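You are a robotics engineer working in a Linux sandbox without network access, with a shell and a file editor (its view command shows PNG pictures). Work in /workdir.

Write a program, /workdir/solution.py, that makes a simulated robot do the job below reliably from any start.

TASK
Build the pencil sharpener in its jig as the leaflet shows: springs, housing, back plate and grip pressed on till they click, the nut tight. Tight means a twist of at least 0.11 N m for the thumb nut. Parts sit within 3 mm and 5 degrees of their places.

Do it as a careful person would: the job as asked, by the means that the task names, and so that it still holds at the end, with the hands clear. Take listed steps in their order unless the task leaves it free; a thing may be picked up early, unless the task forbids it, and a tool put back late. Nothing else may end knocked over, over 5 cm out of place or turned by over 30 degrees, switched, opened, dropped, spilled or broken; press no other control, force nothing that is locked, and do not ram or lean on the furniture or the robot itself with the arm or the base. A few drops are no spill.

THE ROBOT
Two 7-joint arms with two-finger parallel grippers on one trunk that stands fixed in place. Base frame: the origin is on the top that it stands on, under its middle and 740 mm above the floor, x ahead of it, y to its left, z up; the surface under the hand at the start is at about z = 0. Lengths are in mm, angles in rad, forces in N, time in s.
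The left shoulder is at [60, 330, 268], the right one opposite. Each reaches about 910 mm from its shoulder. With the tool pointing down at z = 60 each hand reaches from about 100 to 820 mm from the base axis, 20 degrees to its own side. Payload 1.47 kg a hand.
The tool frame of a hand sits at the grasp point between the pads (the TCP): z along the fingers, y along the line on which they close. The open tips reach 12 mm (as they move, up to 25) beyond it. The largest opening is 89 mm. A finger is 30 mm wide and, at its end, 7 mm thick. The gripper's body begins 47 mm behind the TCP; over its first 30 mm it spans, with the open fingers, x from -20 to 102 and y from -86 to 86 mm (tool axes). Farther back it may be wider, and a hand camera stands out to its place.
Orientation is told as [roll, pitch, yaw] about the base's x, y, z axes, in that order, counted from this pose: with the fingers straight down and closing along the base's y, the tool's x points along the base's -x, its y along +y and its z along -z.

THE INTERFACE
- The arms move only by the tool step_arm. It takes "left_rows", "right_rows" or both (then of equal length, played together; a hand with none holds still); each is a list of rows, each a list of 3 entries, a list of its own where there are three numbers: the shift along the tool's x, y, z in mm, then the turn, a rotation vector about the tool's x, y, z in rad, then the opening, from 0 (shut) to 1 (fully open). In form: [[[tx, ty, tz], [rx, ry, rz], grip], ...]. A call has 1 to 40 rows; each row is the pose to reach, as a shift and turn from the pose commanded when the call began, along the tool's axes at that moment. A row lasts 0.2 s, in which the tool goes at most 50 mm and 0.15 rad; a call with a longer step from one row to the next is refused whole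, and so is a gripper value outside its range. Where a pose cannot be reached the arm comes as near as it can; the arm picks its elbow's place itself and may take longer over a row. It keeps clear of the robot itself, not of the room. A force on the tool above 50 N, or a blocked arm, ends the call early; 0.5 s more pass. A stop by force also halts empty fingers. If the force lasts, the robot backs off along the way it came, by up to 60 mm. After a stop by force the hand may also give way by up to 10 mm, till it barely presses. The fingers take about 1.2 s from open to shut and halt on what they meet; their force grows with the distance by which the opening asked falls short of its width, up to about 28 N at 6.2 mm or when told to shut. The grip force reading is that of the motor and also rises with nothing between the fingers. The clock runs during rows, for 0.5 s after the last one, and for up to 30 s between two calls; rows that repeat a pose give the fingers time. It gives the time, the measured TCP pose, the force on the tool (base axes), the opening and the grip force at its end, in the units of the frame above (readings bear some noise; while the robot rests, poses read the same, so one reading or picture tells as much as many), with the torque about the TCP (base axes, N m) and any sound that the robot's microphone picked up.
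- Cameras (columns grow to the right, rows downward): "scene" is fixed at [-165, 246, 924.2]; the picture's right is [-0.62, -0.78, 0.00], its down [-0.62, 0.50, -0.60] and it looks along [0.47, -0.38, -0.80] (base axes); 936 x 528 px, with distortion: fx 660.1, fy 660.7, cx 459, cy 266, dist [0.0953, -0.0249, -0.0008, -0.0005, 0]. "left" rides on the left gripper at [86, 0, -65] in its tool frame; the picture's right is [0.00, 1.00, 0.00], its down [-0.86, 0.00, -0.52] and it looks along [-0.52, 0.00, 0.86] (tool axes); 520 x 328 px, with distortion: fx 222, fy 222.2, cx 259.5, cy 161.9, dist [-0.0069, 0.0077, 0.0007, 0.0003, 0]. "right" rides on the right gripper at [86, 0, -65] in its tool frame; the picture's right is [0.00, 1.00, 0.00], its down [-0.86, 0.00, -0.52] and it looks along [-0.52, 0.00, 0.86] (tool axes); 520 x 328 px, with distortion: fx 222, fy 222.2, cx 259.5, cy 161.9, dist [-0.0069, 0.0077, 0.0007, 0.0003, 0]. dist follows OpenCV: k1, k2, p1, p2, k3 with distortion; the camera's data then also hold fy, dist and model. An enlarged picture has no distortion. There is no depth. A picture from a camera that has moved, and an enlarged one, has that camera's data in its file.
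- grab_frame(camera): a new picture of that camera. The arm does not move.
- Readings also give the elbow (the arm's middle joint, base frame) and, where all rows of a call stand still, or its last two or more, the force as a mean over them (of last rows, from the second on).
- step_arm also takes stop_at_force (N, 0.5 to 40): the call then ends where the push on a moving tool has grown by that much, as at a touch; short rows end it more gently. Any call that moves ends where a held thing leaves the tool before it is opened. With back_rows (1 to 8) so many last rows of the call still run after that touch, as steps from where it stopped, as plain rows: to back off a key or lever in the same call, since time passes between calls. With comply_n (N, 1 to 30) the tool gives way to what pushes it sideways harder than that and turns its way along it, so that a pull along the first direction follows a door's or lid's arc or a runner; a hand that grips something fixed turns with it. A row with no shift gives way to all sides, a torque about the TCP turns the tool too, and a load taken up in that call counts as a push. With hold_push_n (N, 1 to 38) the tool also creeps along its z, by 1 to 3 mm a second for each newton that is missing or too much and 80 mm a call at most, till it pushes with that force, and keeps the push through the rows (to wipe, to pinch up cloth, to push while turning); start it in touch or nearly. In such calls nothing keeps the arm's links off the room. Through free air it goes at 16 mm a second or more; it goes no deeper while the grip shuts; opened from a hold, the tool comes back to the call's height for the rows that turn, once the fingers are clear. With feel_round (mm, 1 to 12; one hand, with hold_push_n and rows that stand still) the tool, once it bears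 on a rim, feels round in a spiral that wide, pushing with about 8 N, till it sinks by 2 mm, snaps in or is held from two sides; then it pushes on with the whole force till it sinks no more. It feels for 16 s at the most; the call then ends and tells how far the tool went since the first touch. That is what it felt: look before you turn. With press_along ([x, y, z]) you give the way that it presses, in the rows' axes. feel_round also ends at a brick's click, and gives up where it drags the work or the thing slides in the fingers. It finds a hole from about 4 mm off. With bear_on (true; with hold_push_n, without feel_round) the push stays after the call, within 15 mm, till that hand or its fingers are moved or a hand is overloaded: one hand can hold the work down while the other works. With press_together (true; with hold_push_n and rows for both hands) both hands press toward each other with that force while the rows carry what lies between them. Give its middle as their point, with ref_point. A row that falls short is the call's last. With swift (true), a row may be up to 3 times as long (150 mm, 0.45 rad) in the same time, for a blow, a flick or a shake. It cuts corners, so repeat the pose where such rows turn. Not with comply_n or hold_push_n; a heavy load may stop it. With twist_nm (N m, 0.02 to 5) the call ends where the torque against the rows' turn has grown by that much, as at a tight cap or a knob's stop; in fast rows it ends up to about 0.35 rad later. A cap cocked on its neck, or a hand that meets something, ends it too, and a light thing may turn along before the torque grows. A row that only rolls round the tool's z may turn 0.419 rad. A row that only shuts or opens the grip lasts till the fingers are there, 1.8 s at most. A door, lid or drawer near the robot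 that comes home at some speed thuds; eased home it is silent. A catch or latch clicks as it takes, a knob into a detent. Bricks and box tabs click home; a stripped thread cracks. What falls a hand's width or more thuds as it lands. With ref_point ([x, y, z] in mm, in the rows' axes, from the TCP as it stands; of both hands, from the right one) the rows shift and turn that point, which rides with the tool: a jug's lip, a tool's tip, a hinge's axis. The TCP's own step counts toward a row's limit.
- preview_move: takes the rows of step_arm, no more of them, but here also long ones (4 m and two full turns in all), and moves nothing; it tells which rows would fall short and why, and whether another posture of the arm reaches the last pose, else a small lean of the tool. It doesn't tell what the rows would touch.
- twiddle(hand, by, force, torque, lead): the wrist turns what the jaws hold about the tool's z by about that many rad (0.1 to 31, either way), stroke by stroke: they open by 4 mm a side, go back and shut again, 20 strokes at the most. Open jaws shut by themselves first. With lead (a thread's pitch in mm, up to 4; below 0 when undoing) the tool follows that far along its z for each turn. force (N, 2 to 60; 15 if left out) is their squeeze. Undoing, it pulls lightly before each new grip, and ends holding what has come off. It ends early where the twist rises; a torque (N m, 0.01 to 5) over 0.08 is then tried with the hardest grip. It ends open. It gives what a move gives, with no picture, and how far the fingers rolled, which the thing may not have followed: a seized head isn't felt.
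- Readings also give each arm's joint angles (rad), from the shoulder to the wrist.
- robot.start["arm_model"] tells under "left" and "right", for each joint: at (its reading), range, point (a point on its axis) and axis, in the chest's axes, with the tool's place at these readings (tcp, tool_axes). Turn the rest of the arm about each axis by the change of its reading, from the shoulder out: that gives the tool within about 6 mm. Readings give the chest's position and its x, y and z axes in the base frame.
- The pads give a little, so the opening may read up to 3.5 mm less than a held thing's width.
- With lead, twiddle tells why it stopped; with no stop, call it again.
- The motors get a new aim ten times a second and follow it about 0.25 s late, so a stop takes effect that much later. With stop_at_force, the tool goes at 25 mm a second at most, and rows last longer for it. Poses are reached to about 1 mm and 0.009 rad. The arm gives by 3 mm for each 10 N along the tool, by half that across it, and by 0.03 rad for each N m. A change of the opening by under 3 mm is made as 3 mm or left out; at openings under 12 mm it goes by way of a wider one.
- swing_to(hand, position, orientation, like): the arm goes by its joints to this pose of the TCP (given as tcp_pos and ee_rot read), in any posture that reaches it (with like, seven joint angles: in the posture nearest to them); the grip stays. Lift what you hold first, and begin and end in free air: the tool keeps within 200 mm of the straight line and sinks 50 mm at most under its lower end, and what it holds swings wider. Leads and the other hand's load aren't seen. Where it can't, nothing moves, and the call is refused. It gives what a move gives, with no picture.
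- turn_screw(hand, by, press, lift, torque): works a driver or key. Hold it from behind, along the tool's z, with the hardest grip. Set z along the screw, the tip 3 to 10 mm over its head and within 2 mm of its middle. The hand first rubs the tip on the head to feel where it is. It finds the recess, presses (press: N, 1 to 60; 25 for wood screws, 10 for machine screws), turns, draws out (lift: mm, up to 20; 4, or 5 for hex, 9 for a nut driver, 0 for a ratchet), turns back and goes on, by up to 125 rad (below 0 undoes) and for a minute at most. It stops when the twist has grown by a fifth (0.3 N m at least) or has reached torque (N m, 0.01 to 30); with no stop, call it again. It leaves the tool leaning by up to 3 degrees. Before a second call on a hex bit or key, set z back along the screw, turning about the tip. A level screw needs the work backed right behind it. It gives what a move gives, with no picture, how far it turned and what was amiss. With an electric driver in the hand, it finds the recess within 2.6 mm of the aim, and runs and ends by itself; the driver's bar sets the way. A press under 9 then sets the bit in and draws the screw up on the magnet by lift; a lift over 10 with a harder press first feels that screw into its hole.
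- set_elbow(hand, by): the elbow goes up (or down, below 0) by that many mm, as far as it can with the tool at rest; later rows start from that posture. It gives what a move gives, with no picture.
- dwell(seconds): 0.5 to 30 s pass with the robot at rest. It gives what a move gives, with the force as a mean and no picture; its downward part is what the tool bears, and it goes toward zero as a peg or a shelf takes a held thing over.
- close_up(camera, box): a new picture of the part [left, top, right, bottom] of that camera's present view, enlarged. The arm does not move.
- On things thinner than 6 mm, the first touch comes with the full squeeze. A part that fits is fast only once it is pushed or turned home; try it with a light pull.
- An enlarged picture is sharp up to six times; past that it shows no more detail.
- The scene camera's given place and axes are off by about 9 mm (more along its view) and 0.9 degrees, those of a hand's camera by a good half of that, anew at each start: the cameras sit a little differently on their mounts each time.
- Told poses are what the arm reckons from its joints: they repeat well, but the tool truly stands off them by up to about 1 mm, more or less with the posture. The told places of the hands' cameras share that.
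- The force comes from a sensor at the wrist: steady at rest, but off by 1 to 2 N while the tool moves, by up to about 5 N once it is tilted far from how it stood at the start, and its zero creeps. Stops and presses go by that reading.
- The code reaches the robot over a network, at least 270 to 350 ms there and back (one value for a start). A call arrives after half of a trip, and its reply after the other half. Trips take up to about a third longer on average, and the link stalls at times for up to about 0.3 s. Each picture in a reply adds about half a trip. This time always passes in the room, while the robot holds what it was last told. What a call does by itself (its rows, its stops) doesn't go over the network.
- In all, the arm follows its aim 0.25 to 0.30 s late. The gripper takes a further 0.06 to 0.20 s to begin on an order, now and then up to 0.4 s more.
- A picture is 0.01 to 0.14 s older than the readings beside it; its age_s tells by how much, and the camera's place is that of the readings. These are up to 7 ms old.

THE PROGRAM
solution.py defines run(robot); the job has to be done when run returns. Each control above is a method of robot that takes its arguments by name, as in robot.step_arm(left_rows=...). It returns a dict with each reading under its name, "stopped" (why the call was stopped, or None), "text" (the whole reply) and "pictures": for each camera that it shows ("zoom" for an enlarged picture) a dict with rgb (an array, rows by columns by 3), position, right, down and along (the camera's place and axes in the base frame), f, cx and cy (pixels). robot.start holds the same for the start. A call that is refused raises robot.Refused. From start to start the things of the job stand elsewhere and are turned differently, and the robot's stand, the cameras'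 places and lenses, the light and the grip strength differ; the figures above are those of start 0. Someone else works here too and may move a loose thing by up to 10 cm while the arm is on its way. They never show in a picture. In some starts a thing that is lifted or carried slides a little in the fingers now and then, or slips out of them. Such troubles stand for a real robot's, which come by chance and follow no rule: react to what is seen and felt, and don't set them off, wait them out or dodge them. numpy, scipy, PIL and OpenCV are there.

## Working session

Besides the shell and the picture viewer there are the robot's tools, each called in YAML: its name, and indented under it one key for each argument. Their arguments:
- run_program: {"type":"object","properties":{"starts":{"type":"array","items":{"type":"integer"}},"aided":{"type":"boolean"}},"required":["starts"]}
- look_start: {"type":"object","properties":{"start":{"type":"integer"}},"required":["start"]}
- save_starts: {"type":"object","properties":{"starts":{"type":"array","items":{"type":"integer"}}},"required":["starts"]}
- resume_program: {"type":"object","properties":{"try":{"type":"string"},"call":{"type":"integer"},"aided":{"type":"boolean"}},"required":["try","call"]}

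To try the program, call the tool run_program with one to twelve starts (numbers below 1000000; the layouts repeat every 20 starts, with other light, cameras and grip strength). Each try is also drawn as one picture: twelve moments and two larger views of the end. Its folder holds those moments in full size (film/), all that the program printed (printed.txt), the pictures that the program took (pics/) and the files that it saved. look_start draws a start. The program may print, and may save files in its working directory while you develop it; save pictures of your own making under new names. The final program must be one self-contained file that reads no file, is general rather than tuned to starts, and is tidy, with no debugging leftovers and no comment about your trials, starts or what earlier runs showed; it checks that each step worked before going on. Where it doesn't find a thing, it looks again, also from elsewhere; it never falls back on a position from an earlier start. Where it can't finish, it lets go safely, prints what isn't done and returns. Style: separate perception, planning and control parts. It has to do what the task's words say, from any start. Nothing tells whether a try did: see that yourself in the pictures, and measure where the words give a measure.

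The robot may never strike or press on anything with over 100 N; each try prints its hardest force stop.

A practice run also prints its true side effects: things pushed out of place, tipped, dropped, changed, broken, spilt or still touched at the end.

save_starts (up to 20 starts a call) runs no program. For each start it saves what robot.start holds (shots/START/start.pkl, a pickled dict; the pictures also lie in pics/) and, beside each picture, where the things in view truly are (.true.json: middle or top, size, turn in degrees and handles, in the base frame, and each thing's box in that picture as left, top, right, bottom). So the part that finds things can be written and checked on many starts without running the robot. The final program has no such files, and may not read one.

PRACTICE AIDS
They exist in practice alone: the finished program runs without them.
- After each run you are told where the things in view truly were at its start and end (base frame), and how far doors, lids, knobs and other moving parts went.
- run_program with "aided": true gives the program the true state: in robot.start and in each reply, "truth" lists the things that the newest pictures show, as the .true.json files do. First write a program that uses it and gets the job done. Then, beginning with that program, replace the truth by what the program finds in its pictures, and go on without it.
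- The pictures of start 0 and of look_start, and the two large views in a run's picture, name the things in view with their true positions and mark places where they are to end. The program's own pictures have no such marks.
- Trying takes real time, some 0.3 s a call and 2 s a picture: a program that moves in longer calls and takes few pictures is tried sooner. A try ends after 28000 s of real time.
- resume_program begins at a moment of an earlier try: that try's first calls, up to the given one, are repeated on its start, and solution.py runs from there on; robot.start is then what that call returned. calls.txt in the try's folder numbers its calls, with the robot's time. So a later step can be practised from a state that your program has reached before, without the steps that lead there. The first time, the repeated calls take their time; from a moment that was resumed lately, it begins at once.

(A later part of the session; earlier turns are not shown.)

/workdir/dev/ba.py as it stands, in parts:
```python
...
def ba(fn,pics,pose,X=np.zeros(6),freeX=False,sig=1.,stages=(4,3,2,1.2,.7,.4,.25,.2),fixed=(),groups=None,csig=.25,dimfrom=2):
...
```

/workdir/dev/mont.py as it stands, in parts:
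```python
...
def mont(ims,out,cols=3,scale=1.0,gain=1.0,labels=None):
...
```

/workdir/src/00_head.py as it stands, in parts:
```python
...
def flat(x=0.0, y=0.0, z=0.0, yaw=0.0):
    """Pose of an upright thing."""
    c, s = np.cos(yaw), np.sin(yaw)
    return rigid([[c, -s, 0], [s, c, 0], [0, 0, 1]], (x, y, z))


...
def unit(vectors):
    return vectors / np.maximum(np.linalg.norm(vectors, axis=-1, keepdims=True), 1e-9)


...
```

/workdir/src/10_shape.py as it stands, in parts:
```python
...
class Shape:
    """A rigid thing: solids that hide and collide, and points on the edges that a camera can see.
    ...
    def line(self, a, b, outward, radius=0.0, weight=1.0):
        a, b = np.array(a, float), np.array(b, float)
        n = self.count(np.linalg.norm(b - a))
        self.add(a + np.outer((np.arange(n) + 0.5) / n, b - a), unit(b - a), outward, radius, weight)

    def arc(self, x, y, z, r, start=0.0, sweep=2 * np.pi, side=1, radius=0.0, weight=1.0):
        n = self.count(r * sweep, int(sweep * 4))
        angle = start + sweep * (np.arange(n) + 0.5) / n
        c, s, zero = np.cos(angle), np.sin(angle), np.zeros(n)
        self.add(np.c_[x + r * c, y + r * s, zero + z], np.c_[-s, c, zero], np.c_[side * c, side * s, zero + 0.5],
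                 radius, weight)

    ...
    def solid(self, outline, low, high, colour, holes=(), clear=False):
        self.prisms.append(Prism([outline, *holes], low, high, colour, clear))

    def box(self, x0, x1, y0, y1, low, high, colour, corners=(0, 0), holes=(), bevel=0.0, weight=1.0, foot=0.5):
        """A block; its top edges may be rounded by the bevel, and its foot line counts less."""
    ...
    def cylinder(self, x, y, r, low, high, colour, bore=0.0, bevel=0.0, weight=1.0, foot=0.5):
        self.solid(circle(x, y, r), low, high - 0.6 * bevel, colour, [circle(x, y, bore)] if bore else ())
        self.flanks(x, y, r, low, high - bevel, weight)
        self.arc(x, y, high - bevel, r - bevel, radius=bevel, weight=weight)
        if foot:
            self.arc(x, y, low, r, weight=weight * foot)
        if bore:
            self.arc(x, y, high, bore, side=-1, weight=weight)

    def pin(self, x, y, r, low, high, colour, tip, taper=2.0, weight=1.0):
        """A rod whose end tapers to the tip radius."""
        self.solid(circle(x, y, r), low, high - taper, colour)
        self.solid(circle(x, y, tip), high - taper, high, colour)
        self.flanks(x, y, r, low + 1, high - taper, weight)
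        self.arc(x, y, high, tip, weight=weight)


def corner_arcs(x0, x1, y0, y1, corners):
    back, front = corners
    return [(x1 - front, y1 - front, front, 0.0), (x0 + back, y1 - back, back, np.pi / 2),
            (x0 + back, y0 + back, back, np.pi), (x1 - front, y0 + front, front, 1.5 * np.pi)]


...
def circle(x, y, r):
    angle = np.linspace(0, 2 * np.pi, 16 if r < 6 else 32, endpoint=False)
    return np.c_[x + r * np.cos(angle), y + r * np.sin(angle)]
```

View /workdir/pics/m.png

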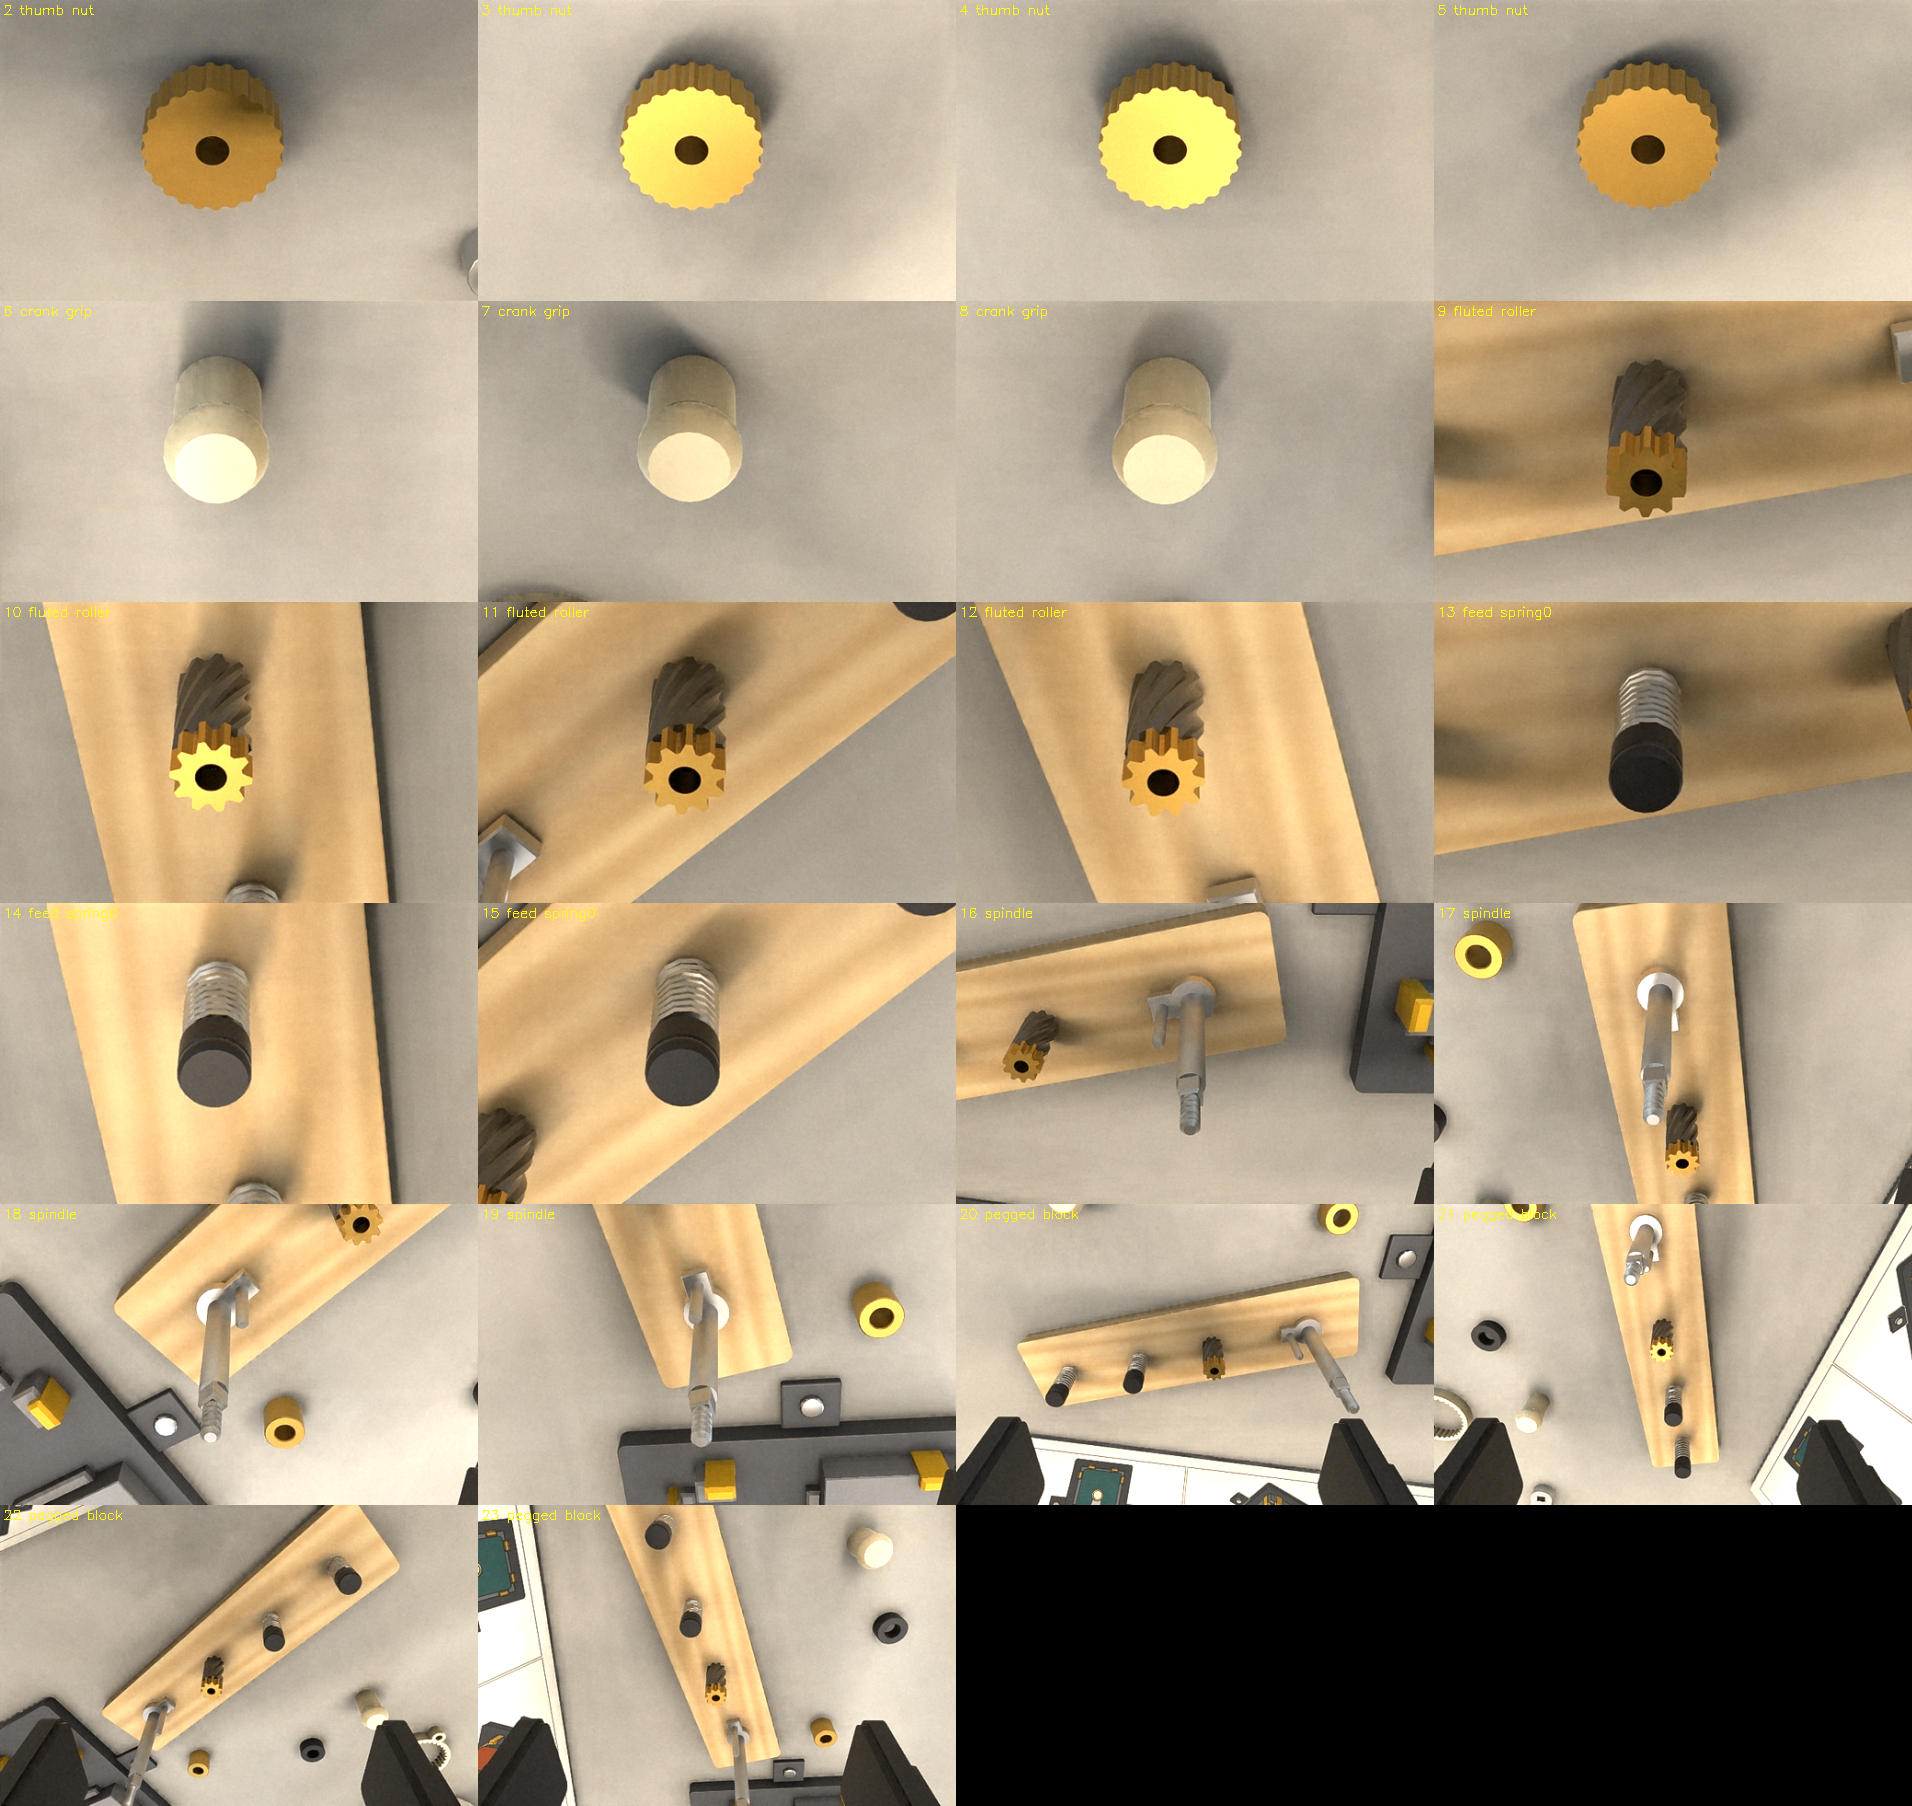

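```bash
cd /workdir; python - <<'E'
s=open('src/10_shape.py').read()
s=s.replace('''def corner_arcs(''','''    def teeth(self, count, root, tip, z, phase=0.0, weight=1.0):
        """The outline of a gear's teeth, inner ones if the tip radius is the smaller."""
        side = np.sign(tip - root)
        for middle in phase + np.arange(count) * 2 * np.pi / count:
            angles = middle + np.array([-0.7, -0.3, -0.13, 0.13, 0.3]) * 2 * np.pi / count
            corners = np.c_[np.cos(angles), np.sin(angles)] * np.c_[[root, root, tip, tip, root]]
            for a, b in zip(corners, corners[1:]):
                self.line((*a, z), (*b, z), (*(side * unit(b - a)[::-1] * [1, -1]), 0.5), weight=weight)


def corner_arcs(''').replace('''weight=weight)


    def teeth''','''weight=weight)

    def teeth''')
open('src/10_shape.py','w').write(s)
E
cat >> dev/models_par.py <<'E'
def _spring(s,p,x,z):
    s.cylinder(x,0,p['cr'],z,z+20,'steel',weight=.4); s.cylinder(x,0,p['kr'],z+p['k0'],z+p['k1'],'black',bevel=.4,foot=.5)
def _roller(s,p,x,z):
    s.cylinder(x,0,p['rr'],z,z+22,'steel',weight=.4); s.solid(circle(x,0,5.),z+22,z+28,'brass'); s.arc(x,0,z+p['rz'],p['rh'],side=-1,weight=3)
def _spindle(s,p,x,z):
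    s.cylinder(x,0,p['fr'],z+10,z+p['fz'],'steel'); s.box(x+p['a0'],x+p['a1'],-p['aw'],p['aw'],z+p['az0'],z+p['az'],'steel')
    s.pin(x+p['px'],0,p['pr'],z+p['az'],z+p['pz'],'steel',p['pt']); s.cylinder(x,0,p['sr'],z+p['fz'],z+p['sz'],'steel')
    s.box(x-p['q'],x+p['q'],-p['q'],p['q'],z+p['sz'],z+p['qz'],'steel'); s.pin(x,0,p['tr'],z+p['qz'],z+p['tz'],'steel',p['tt'],weight=.5)
def block(p):
    s=Shape(.8); s.box(-p['L'],p['L'],-p['w'],p['w'],0,p['t'],'wood',corners=(p['r'],p['r']),bevel=.5,weight=.5)
    _spindle(s,p,p['x0'],2); _roller(s,p,p['x1'],12); _spring(s,p,p['x2'],12); _spring(s,p,p['x3'],12)
    return s
block.p=dict(L=100,w=25,t=12,r=3,x0=-68,x1=-15,x2=30,x3=75,cr=5.2,kr=5.5,k0=20,k1=29,rr=5.8,rz=28,rh=2.3,fr=8,fz=15,a0=6.5,a1=15,aw=4,az0=10.5,az=14.5,px=10.5,pr=2,pz=40,pt=1.2,sr=4,sz=65,q=2.8,qz=72,tr=2.4,tz=84,tt=1.7)
def nut(p):
    s=Shape(.6); s.cylinder(0,0,p['r'],p['z0'],p['h'],'brass',weight=.5); s.arc(0,0,p['h'],p['b'],side=-1,weight=3); return s
nut.p=dict(r=11.8,z0=4,h=13,b=2.7)
def grip(p):
    s=Shape(.5); s.cylinder(0,0,p['r'],0,p['z1'],'cream',foot=1); s.solid(circle(0,0,p['R']),p['z2'],p['z2']+1,'cream');s.solid(circle(0,0,p['t']),p['z2'],p['h'],'cream'); s.arc(0,0,p['z2'],p['R']); s.arc(0,0,p['h'],p['t']); return s
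grip.p=dict(r=7.5,z1=17,z2=20,R=8.4,t=6.3,h=25)
E
cat > dev/t3.py <<'E'
exec(open('/workdir/dev/ba.py').read())
L=pickle.load(open('runs/012_start10/a.pkl','rb'))
out=[]
X,ims=ba(block,L[9:24],flat(323,-295,0,np.radians(-78)),freeX=True,sig=.7,stages=(4,3,2,1.5,1,.7,.5,.3,.2,.15),dimfrom=3); out+=[ims[i] for i in (1,5,7,9,11,14)]
_,ims=ba(nut,L[2:6],flat(194,-546),X=X,sig=1,stages=(2,1,.7,.5,.3,.2,.15),dimfrom=1); out+=ims[:1]
_,ims=ba(grip,L[6:9],flat(237,-351),X=X,sig=1,stages=(2,1,.7,.5,.3,.2,.15),dimfrom=2); out+=ims[:1]
L=pickle.load(open('runs/011_start8/a.pkl','rb'))
X=np.load('dev/X8r.npy')
_,ims=ba(grip,L[55:60],flat(327,-499),X=X,sig=1,stages=(2,1,.7,.5,.3,.2,.15),dimfrom=2); out+=ims[1:2]
X,ims=ba(housing,L[60:65],flat(278,280,0,np.radians(2))@flat(26),freeX=True,sig=.7,stages=(4,3,2,1.5,1,.7,.5,.3,.2,.15),dimfrom=3); out+=ims[1:2]
_,ims=ba(collar,L[65:69],flat(253,-303),X=X,sig=1,stages=(2,1,.7,.5,.3,.2,.15),dimfrom=2); out+=ims[:1]
_,ims=ba(bush,L[69:73],flat(147,-149),X=X,sig=1,stages=(2,1,.7,.5,.3,.2,.15),dimfrom=2); out+=ims[:1]
mont(out,'pics/m.png',3,.62)
E
time python dev/t3.py
```

```text
block L=100.14? w=25.08 t=11.66 r=4.36? x0=-70.00 x1=-14.99 x2=30.11 x3=75.21? cr=5.26 kr=5.38 k0=19.99 k1=28.32 rr=5.97 rz=27.94 rh=2.27 fr=7.82 fz=14.91 a0=6.50? a1=14.79 aw=4.37 az0=10.61? az=14.16 px=10.43 pr=2.01 pz=41.72? pt=0.03 sr=4.00 sz=65.09? q=2.80 qz=71.08? tr=2.52 tz=84.04? tt=1.46
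 pose [ 323.743 -293.626   -0.       0.      -0.      -1.359] X [ 4.504  4.083 -0.881  0.002 -0.001 -0.005] cam rms [0.063 0.094 0.133 0.    0.    0.   ] score 0.78
nut r=11.89 z0=4.25? h=12.85? b=2.83
 pose [ 194.308 -544.464    0.103    0.       0.      -0.063] X [ 4.504  4.083 -0.881  0.002 -0.001 -0.005] cam rms [0.011 0.035 0.026 0.    0.    0.   ] score 0.75
grip r=7.60 z1=16.68 z2=20.05 R=8.59 t=6.51 h=24.45
 pose [ 237.731 -349.09     0.504   -0.      -0.       0.157] X [ 4.504  4.083 -0.881  0.002 -0.001 -0.005] cam rms [0.012 0.041 0.03  0.    0.    0.   ] score 0.6
grip r=7.60 z1=16.53 z2=19.54 R=8.58 t=6.50 h=24.34
 pose [ 327.164 -497.026   -0.187   -0.       0.       0.544] X [ 3.001 -2.709  2.395  0.005 -0.006 -0.002] cam rms [0.09  0.082 0.064 0.    0.    0.   ] score 0.61
housing x1=30.38? w=29.11 h=51.66? r0=4.44 r1=13.27 t=3.09 i0=1.58? i1=10.42?
 pose [303.309 281.012   0.     -0.      0.      0.044] X [ 0.195 -2.458 -3.304 -0.012  0.002  0.005] cam rms [0.085 0.057 0.09  0.001 0.    0.   ] score 0.82
collar r=9.06 h=7.24 b=4.85
 pose [ 252.253 -302.574    0.769    0.      -0.       0.167] X [ 0.195 -2.458 -3.304 -0.012  0.002  0.005] cam rms [0.032 0.046 0.022 0.    0.    0.   ] score 0.72
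bush r=8.09 h=13.03 b=4.03
 pose [ 146.553 -148.763    0.258    0.      -0.      -0.01 ] X [ 0.195 -2.458 -3.304 -0.012  0.002  0.005] cam rms [0.071 0.111 0.072 0.    0.    0.   ] score 0.76
real	0m19.632s
user	0m24.692s
sys	0m0.351s
```

View /workdir/pics/m.png

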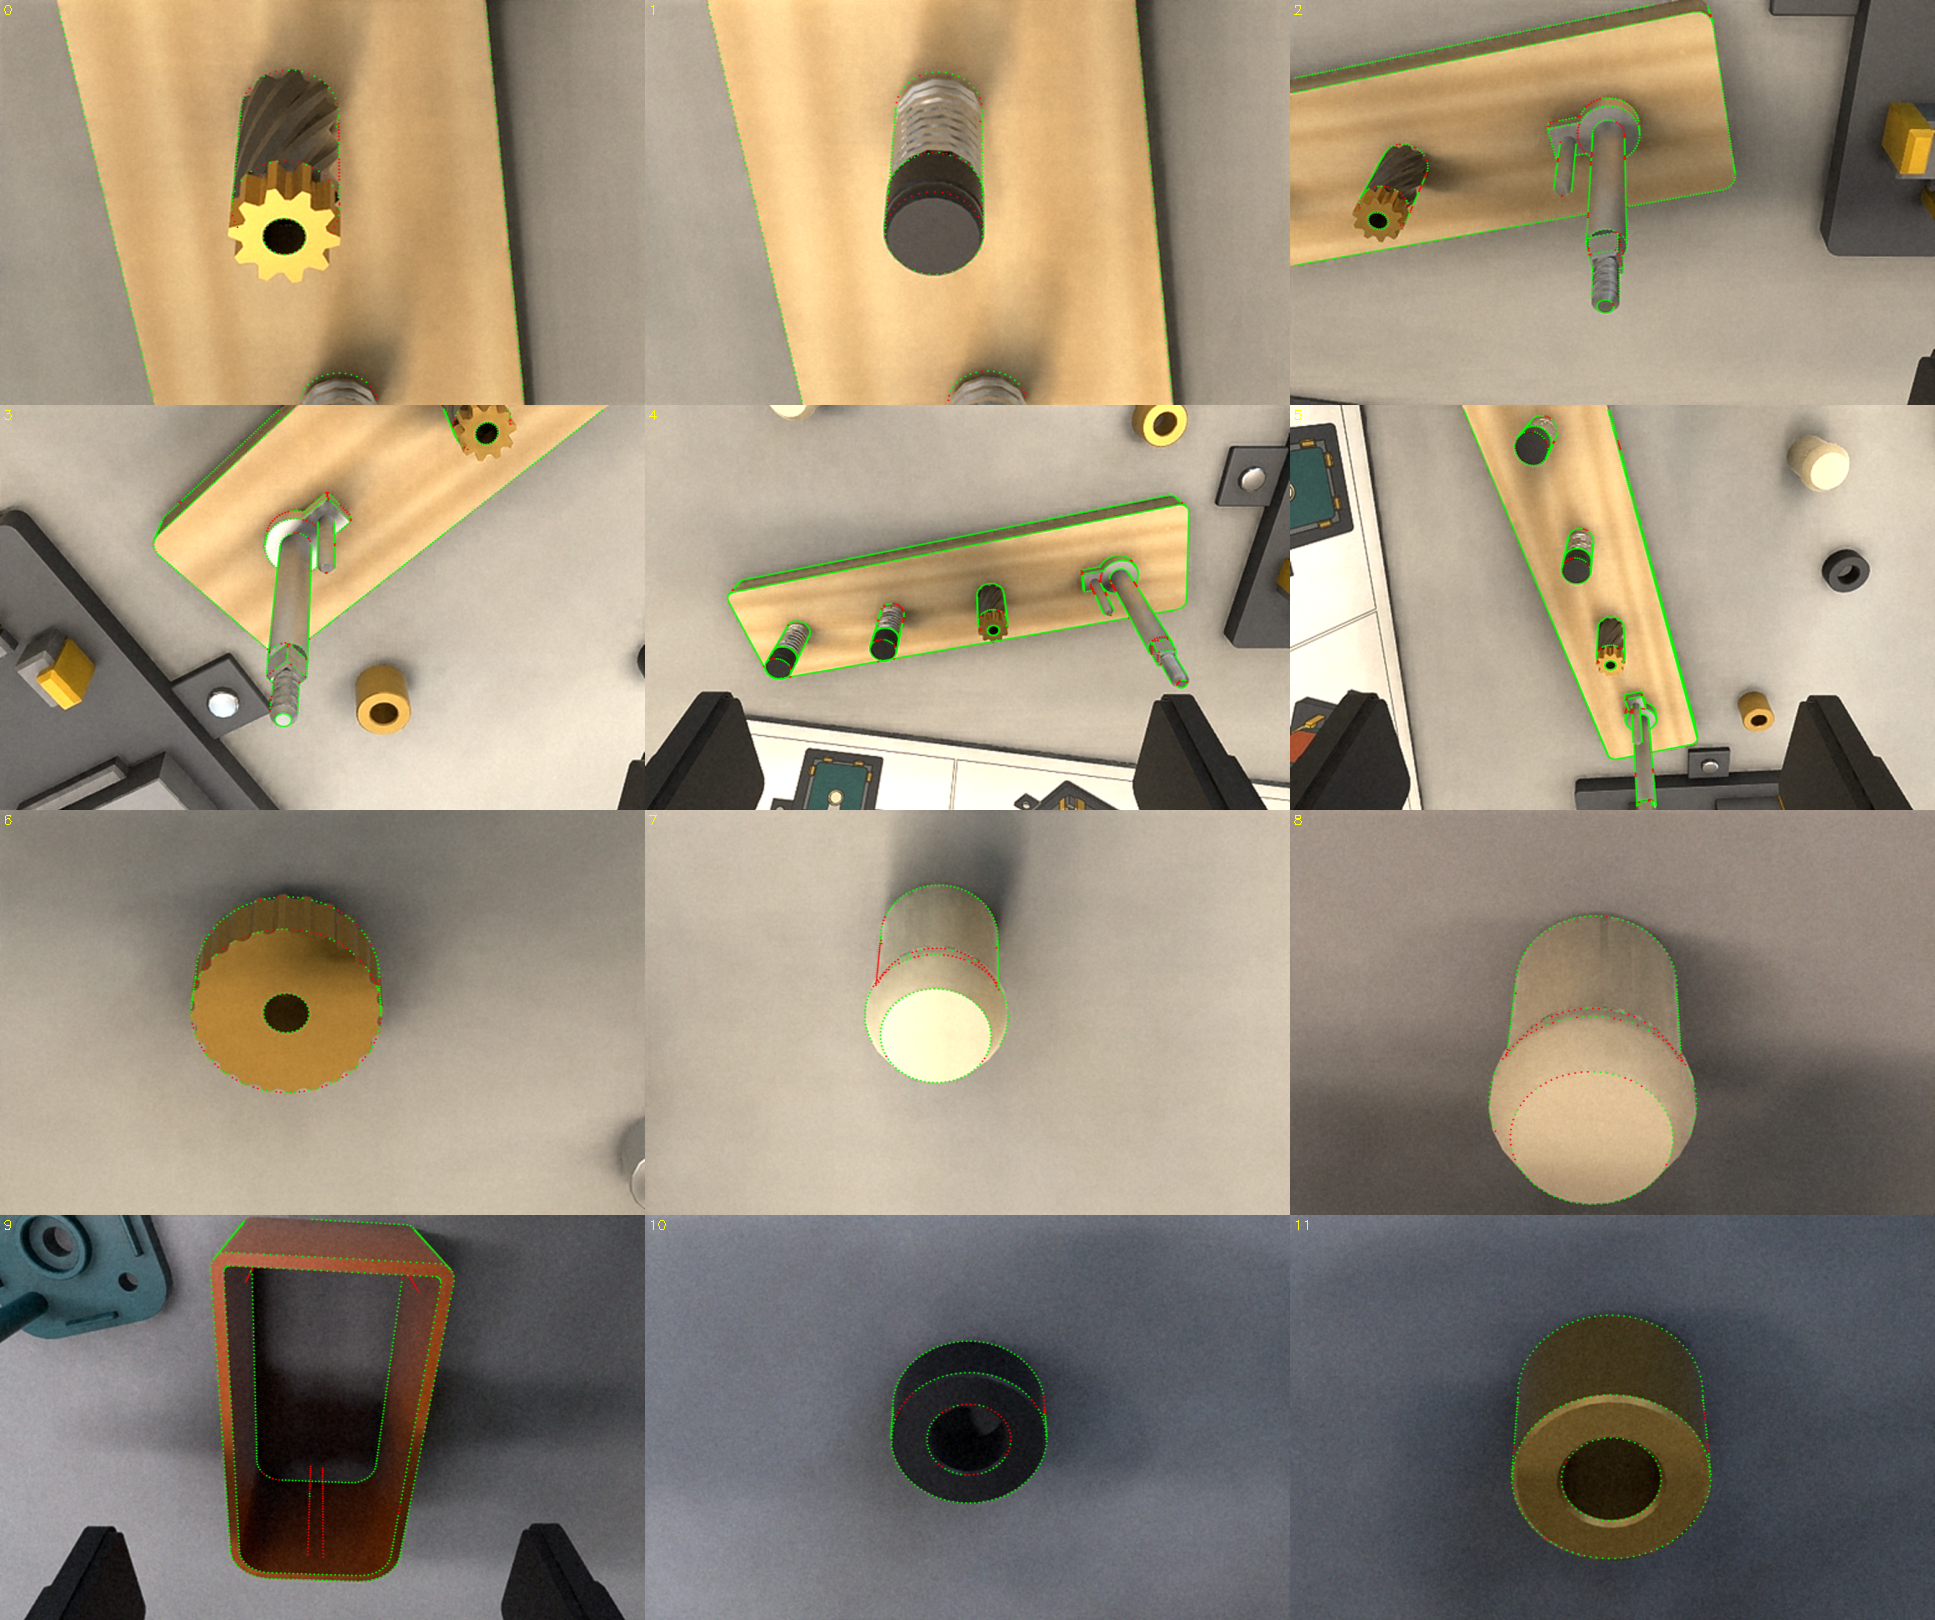

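```bash
cd /workdir
cat > dev/lay.py <<'E'
import json,glob,numpy as np,pickle
def layout(s):
    d={}
    for f in sorted(glob.glob(f'/workdir/shots/{s}/pics/*.true.json')):
        for t in json.load(open(f))['things']:
            n=t['name']
            if n=='feed spring':
                n='spring0' if 'spring0' not in d or d['spring0']['centre']==t['centre'] else 'spring1'
            d[n]=t
    return d
if __name__=='__main__':
    for s in range(20):
        d=layout(s); o=[]
        for n,t in d.items():
            c=np.array(t['centre'][:2]); r=np.linalg.norm(c-[60,-330]); l=np.linalg.norm(c-[60,330]); p=np.linalg.norm(c)
            if r<215 or l<215 or p<160: o.append(f"{n}({c[0]:.0f},{c[1]:.0f}) "+(f"R{r:.0f}" if r<215 else '')+(f"L{l:.0f}" if l<215 else '')+(f" P{p:.0f}" if p<160 else ''))
        print(s,len(d),'; '.join(o))
    st=pickle.load(open('/workdir/shots/0/start.pkl','rb')); print(st['arm_model']['right']); print([k for k in st])
E
python dev/lay.py
```

```text
0 16 ring gear(260,-343) R200; collar(144,-174) R177; crank(219,-442) R194; housing(225,265) L177
1 16 chuck(134,-44)  P141; bush(162,-162) R197; ring gear(131,-224) R128; clear drawer(129,44)  P136; collar(215,-284) R162
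2 16 chuck(138,-131) R214; bush(138,-225) R131; ring gear(216,-411) R176; clear drawer(125,-54)  P136; collar(231,-295) R175; crank(134,-427) R122
3 16 chuck(252,318) L192; bush(144,262) L108; ring gear(48,163) L167; crank(-35,91)  P97; spring1(116,-129) R209; thumb nut(-90,-119)  P149; crank grip(13,-145) R191 P146
4 16 chuck(101,-163) R172; clear drawer(126,-38)  P132; collar(187,-330) R127; crank(111,-435) R117
5 16 bush(110,-104)  P151; ring gear(139,-233) R125; clear drawer(130,78)  P152; collar(219,-269) R170; crank(184,-456) R177; thumb nut(129,-393) R93
6 16 chuck(113,-67)  P131; bush(122,-236) R113; ring gear(161,-436) R146; clear drawer(114,17)  P115; collar(214,-322) R154; crank(72,-426) R97; housing(233,226) L202
7 16 chuck(137,16)  P138; front plate(135,215) L137; ring gear(71,-223) R108; clear drawer(67,123) L207 P140; collar(222,-189) R215; crank(250,-253) R205; crank grip(139,-388) R98
8 15 front plate(211,184) L210; bush(147,-149) R201; ring gear(137,-243) R116; collar(253,-303) R195
9 16 chuck(125,-40)  P131; bush(124,-271) R87; ring gear(167,-411) R134; collar(193,-294) R138; housing(163,212) L157
10 16 ring gear(167,-366) R113; clear drawer(143,-9)  P143; collar(214,-299) R157; crank grip(237,-351) R178
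11 15 chuck(144,-48)  P152; front plate(179,194) L181; bush(113,-161) R177; collar(157,-259) R120
12 16 chuck(95,-82)  P125; bush(102,-201) R136; ring gear(148,-403) R114; collar(135,-285) R87; thumb nut(73,-432) R103; crank grip(159,-502) R198
13 15 ring gear(230,-420) R192; collar(201,-338) R141; crank(121,-447) R132; thumb nut(143,-521) R208
14 16 chuck(129,-24)  P131; ring gear(118,-207) R136; collar(231,-319) R171; housing(268,279) L214
15 15 chuck(134,-144) R200; front plate(150,137) L213; bush(182,-279) R132; clear drawer(139,-38)  P144; collar(145,-241) R123
16 16 chuck(123,-51)  P133; bush(131,-281) R86; ring gear(182,-389) R136; collar(230,-309) R171; crank(76,-482) R153; housing(218,226) L189
17 16 bush(174,-197) R175; ring gear(209,-356) R151; clear drawer(139,50)  P148; collar(228,-292) R172; crank(113,-412) R98; housing(120,167) L174; crank grip(176,-455) R171
18 16 chuck(117,-83)  P143; bush(94,-225) R110; spindle(269,-304) R211; ring gear(166,-389) R121; clear drawer(113,-5)  P113; collar(151,-329) R91; crank(175,-493) R199; housing(156,220) L146
19 16 collar(136,-237) R120; crank(159,-326) R99; thumb nut(136,-413) R113
{'at': [-1.29311, -0.33318, 0.90583, 2.13628, 0.27629, 1.22732, 2.633], 'range': [[-3.05433, 3.05433], [-2.02458, 2.05949], [-3.05433, 3.05433], [-0.05236, 3.15905], [-3.05433, 3.05433], [-1.65806, 3.10669], [-3.05433, 3.05433]], 'point': [[60.0, -330.0, 0.0], [60.0, -330.0, 0.0], [33.7, -237.8, 276.9], [81.8, -256.0, 287.5], [395.6, -407.2, 242.6], [395.6, -407.2, 242.6], [462.0, -444.4, 145.7]], 'axis': [[0.0, 0.0, 1.0], [0.9617, 0.2742, 0.0], [-0.0897, 0.3145, 0.945], [0.3896, 0.8843, -0.2574], [0.822, -0.4599, -0.336], [0.4881, 0.8728, -0.0005], [0.0005, -0.0009, -1.0]], 'slides': [False, False, False, False, False, False, False], 'tcp':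 [462.0, -444.5, -4.1], 'tool_axes': [[-1.0, 0.0013, -0.0005], [0.0013, 1.0, -0.0009], [0.0005, -0.0009, -1.0]]}
['stopped', 'text', 'time_s', 'left_tcp_pos', 'left_ee_rot', 'left_ft_force', 'left_ft_torque', 'left_grip_width', 'left_gripper_force', 'left_joint angles', 'left_elbow', 'right_tcp_pos', 'right_ee_rot', 'right_ft_force', 'right_ft_torque', 'right_grip_width', 'right_gripper_force', 'right_joint angles', 'right_elbow', 'chest position', 'chest axes', 'pictures', 'arm_model']
```

```bash
cd /workdir; cat > dev/t4.py <<'E'
import sys,pickle,numpy as np,cv2
sys.path.insert(0,'dev'); from lay import layout; from mont import mont
np.set_printoptions(suppress=True,linewidth=200,precision=2)
ims=[]
for s in range(20):
    st=pickle.load(open(f'shots/{s}/start.pkl','rb')); d=layout(s)
    print(s,*[str(np.round(st[h+'_tcp_pos']))+str(np.round(st[h+'_ee_rot'],1))+str(np.round(st[h+'_joint angles'],1)) for h in ('left','right')],'leaf',d['leaflet']['centre'][:2],d['leaflet']['yaw'])
    im=np.full((330,460,3),40,np.uint8); P=lambda x,y:(int(190-y/3),int(255-x/3))
    for c,r in (((60,330),63),((60,-330),63),((0,0),55)): cv2.circle(im,P(*c),r//3,(200,200,200),1)
    for n,t in d.items():
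        a=np.radians(t['yaw']); R=np.array([[np.cos(a),-np.sin(a)],[np.sin(a),np.cos(a)]]); q=(np.array([[1,1],[1,-1],[-1,-1],[-1,1]])*t['size'][:2]/2)@R.T+t['centre'][:2]
        cv2.polylines(im,[np.array([P(*p) for p in q])],True,(0,200,255),1); cv2.putText(im,n.split()[-1][:3],P(*t['centre'][:2]),0,.3,(255,255,255))
    for h in ('left','right'): cv2.circle(im,P(*st[h+'_tcp_pos'][:2]),4,(0,255,0),-1)
    ims.append(im)
mont(ims,'pics/m.png',4,1)
E
python dev/t4.py
```

```text
0 [462.  33. 268.][0. 0. 0.][ 0.4  0.1  0.2  1.8 -0.   1.2 -2.5] [ 462. -445.  264.][ 0.  0. -0.][-1.3 -0.3  0.9  2.1  0.3  1.2  2.6] leaf [540.0, -252.0] -76.0
1 [459. -59. 224.][0. 0. 0.][ 0.6  0.3  0.2  1.7 -0.1  1.2 -2.3] [ 438. -457.  311.][0. 0. 0.][-1.2 -0.4  0.8  2.1  0.3  1.4  2.6] leaf [586.0, -147.0] -81.0
2 [507.  -9. 267.][ 0. -0.  0.][ 0.3  0.3  0.4  1.6 -0.1  1.3 -2.4] [  68. -730.  344.][0. 0. 0.][-1.5 -0.3 -0.1  2.  -0.   1.4  1.6] leaf [521.0, -139.0] -89.0
3 [363. 527. 329.][-0.  0.  0.][-0.8 -0.4  0.2  2.1  0.1  1.4  2.5] [512.  34. 256.][ 0.  0. -0.][ 0.4  0.4  0.3  1.5 -0.1  1.3 -2.4] leaf [535.0, 36.0] -142.0
4 [458. -66. 251.][ 0.  0. -0.][ 0.7  0.3  0.1  1.6 -0.   1.2 -2.3] [ 400. -500.  319.][0. 0. 0.][-1.1 -0.4  0.5  2.1  0.2  1.4  2.5] leaf [549.0, -62.0] -89.0
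5 [462.  16. 292.][0. 0. 0.][ 0.5  0.1  0.2  1.7 -0.   1.3 -2.5] [ 416. -361.  324.][0. 0. 0.][-1.  -0.6  0.7  2.2  0.4  1.5  2.7] leaf [521.0, -139.0] -100.0
6 [389. -42. 294.][-0.  0.  0.][ 0.8  0.1  0.1  1.8 -0.   1.3 -2.3] [  68. -730.  326.][0. 0. 0.][-1.4 -0.3 -0.1  2.  -0.   1.4  1.6] leaf [499.0, -226.0] -77.0
7 [378. 102. 335.][ 0.  0. -0.][ 0.8 -0.3 -0.1  2.  -0.   1.4 -2.5] [ 450. -306.  258.][0. 0. 0.][ 1.3 -0.6 -1.   2.2 -0.5  1.3 -2.6] leaf [558.0, 30.0] -90.0
8 [463.  -2. 336.][0. 0. 0.][ 0.5  0.2  0.2  1.5 -0.   1.4 -2.4] [ 411. -454.  352.][0. 0. 0.][-1.1 -0.4  0.6  2.   0.2  1.5  2.6] leaf [524.0, -123.0] -84.0
9 [389. -52. 310.][ 0.  0. -0.][ 0.8  0.1  0.1  1.7 -0.   1.4 -2.3] [  69. -730.  323.][0. 0. 0.][-1.4 -0.3 -0.1  2.  -0.   1.4  1.6] leaf [516.0, -199.0] -81.0
10 [390.  35. 301.][0. 0. 0.][ 0.6 -0.1  0.1  2.   0.   1.3 -2.4] [ 126. -725.  274.][0. 0. 0.][-1.4 -0.3 -0.   2.2 -0.   1.2  1.7] leaf [530.0, -234.0] -100.0
11 [463.  -3. 246.][0. 0. 0.][ 0.5  0.2  0.2  1.8 -0.   1.2 -2.4] [ 347. -479.  354.][ 0.  0. -0.][-1.  -0.6  0.4  2.2  0.2  1.5  2.4] leaf [568.0, -11.0] -77.0
12 [460. -54. 224.][ 0.  0. -0.][ 0.6  0.3  0.1  1.7 -0.   1.2 -2.3] [  68. -730.  331.][0. 0. 0.][-1.5 -0.3 -0.   2.  -0.   1.4  1.6] leaf [489.0, -76.0] -95.0
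13 [389. -50. 326.][-0. -0.  0.][ 0.8  0.1  0.1  1.7 -0.   1.4 -2.3] [  68. -730.  253.][0. 0. 0.][-1.5 -0.2 -0.1  2.2 -0.   1.2  1.6] leaf [580.0, -42.0] -80.0
14 [389. -38. 303.][ 0.  0. -0.][ 0.8  0.1  0.1  1.8 -0.   1.3 -2.3] [ 420. -484.  249.][0. 0. 0.][-1.3 -0.4  0.8  2.3  0.3  1.2  2.5] leaf [528.0, -58.0] -98.0
15 [460. -50. 223.][0. 0. 0.][ 0.6  0.3  0.2  1.7 -0.1  1.2 -2.3] [ 361. -530.  320.][0. 0. 0.][-0.9 -0.4  0.3  2.2  0.1  1.4  2.4] leaf [541.0, -64.0] -81.0
16 [463.  -7. 309.][0. 0. 0.][ 0.5  0.2  0.2  1.6 -0.   1.4 -2.4] [  68. -730.  288.][0. 0. 0.][-1.5 -0.3 -0.   2.1 -0.   1.3  1.6] leaf [534.0, -263.0] -87.0
17 [461.  39. 224.][0. 0. 0.][ 0.4  0.1  0.2  1.9 -0.   1.1 -2.5] [ 229. -693.  298.][0. 0. 0.][-1.2 -0.3  0.1  2.1  0.   1.3  2. ] leaf [545.0, -203.0] -107.0
18 [463.  -4. 304.][0. 0. 0.][ 0.5  0.2  0.2  1.6 -0.   1.4 -2.4] [  68. -730.  258.][0. 0. 0.][-1.5 -0.2 -0.   2.2 -0.   1.2  1.6] leaf [462.0, -237.0] -101.0
19 [462. -17. 284.][ 0.  0. -0.][ 0.4  0.2  0.3  1.7 -0.1  1.3 -2.4] [ 234. -690.  348.][0. 0. 0.][-1.1 -0.3 -0.   2.  -0.   1.4  2. ] leaf [510.0, -20.0] -90.0
```

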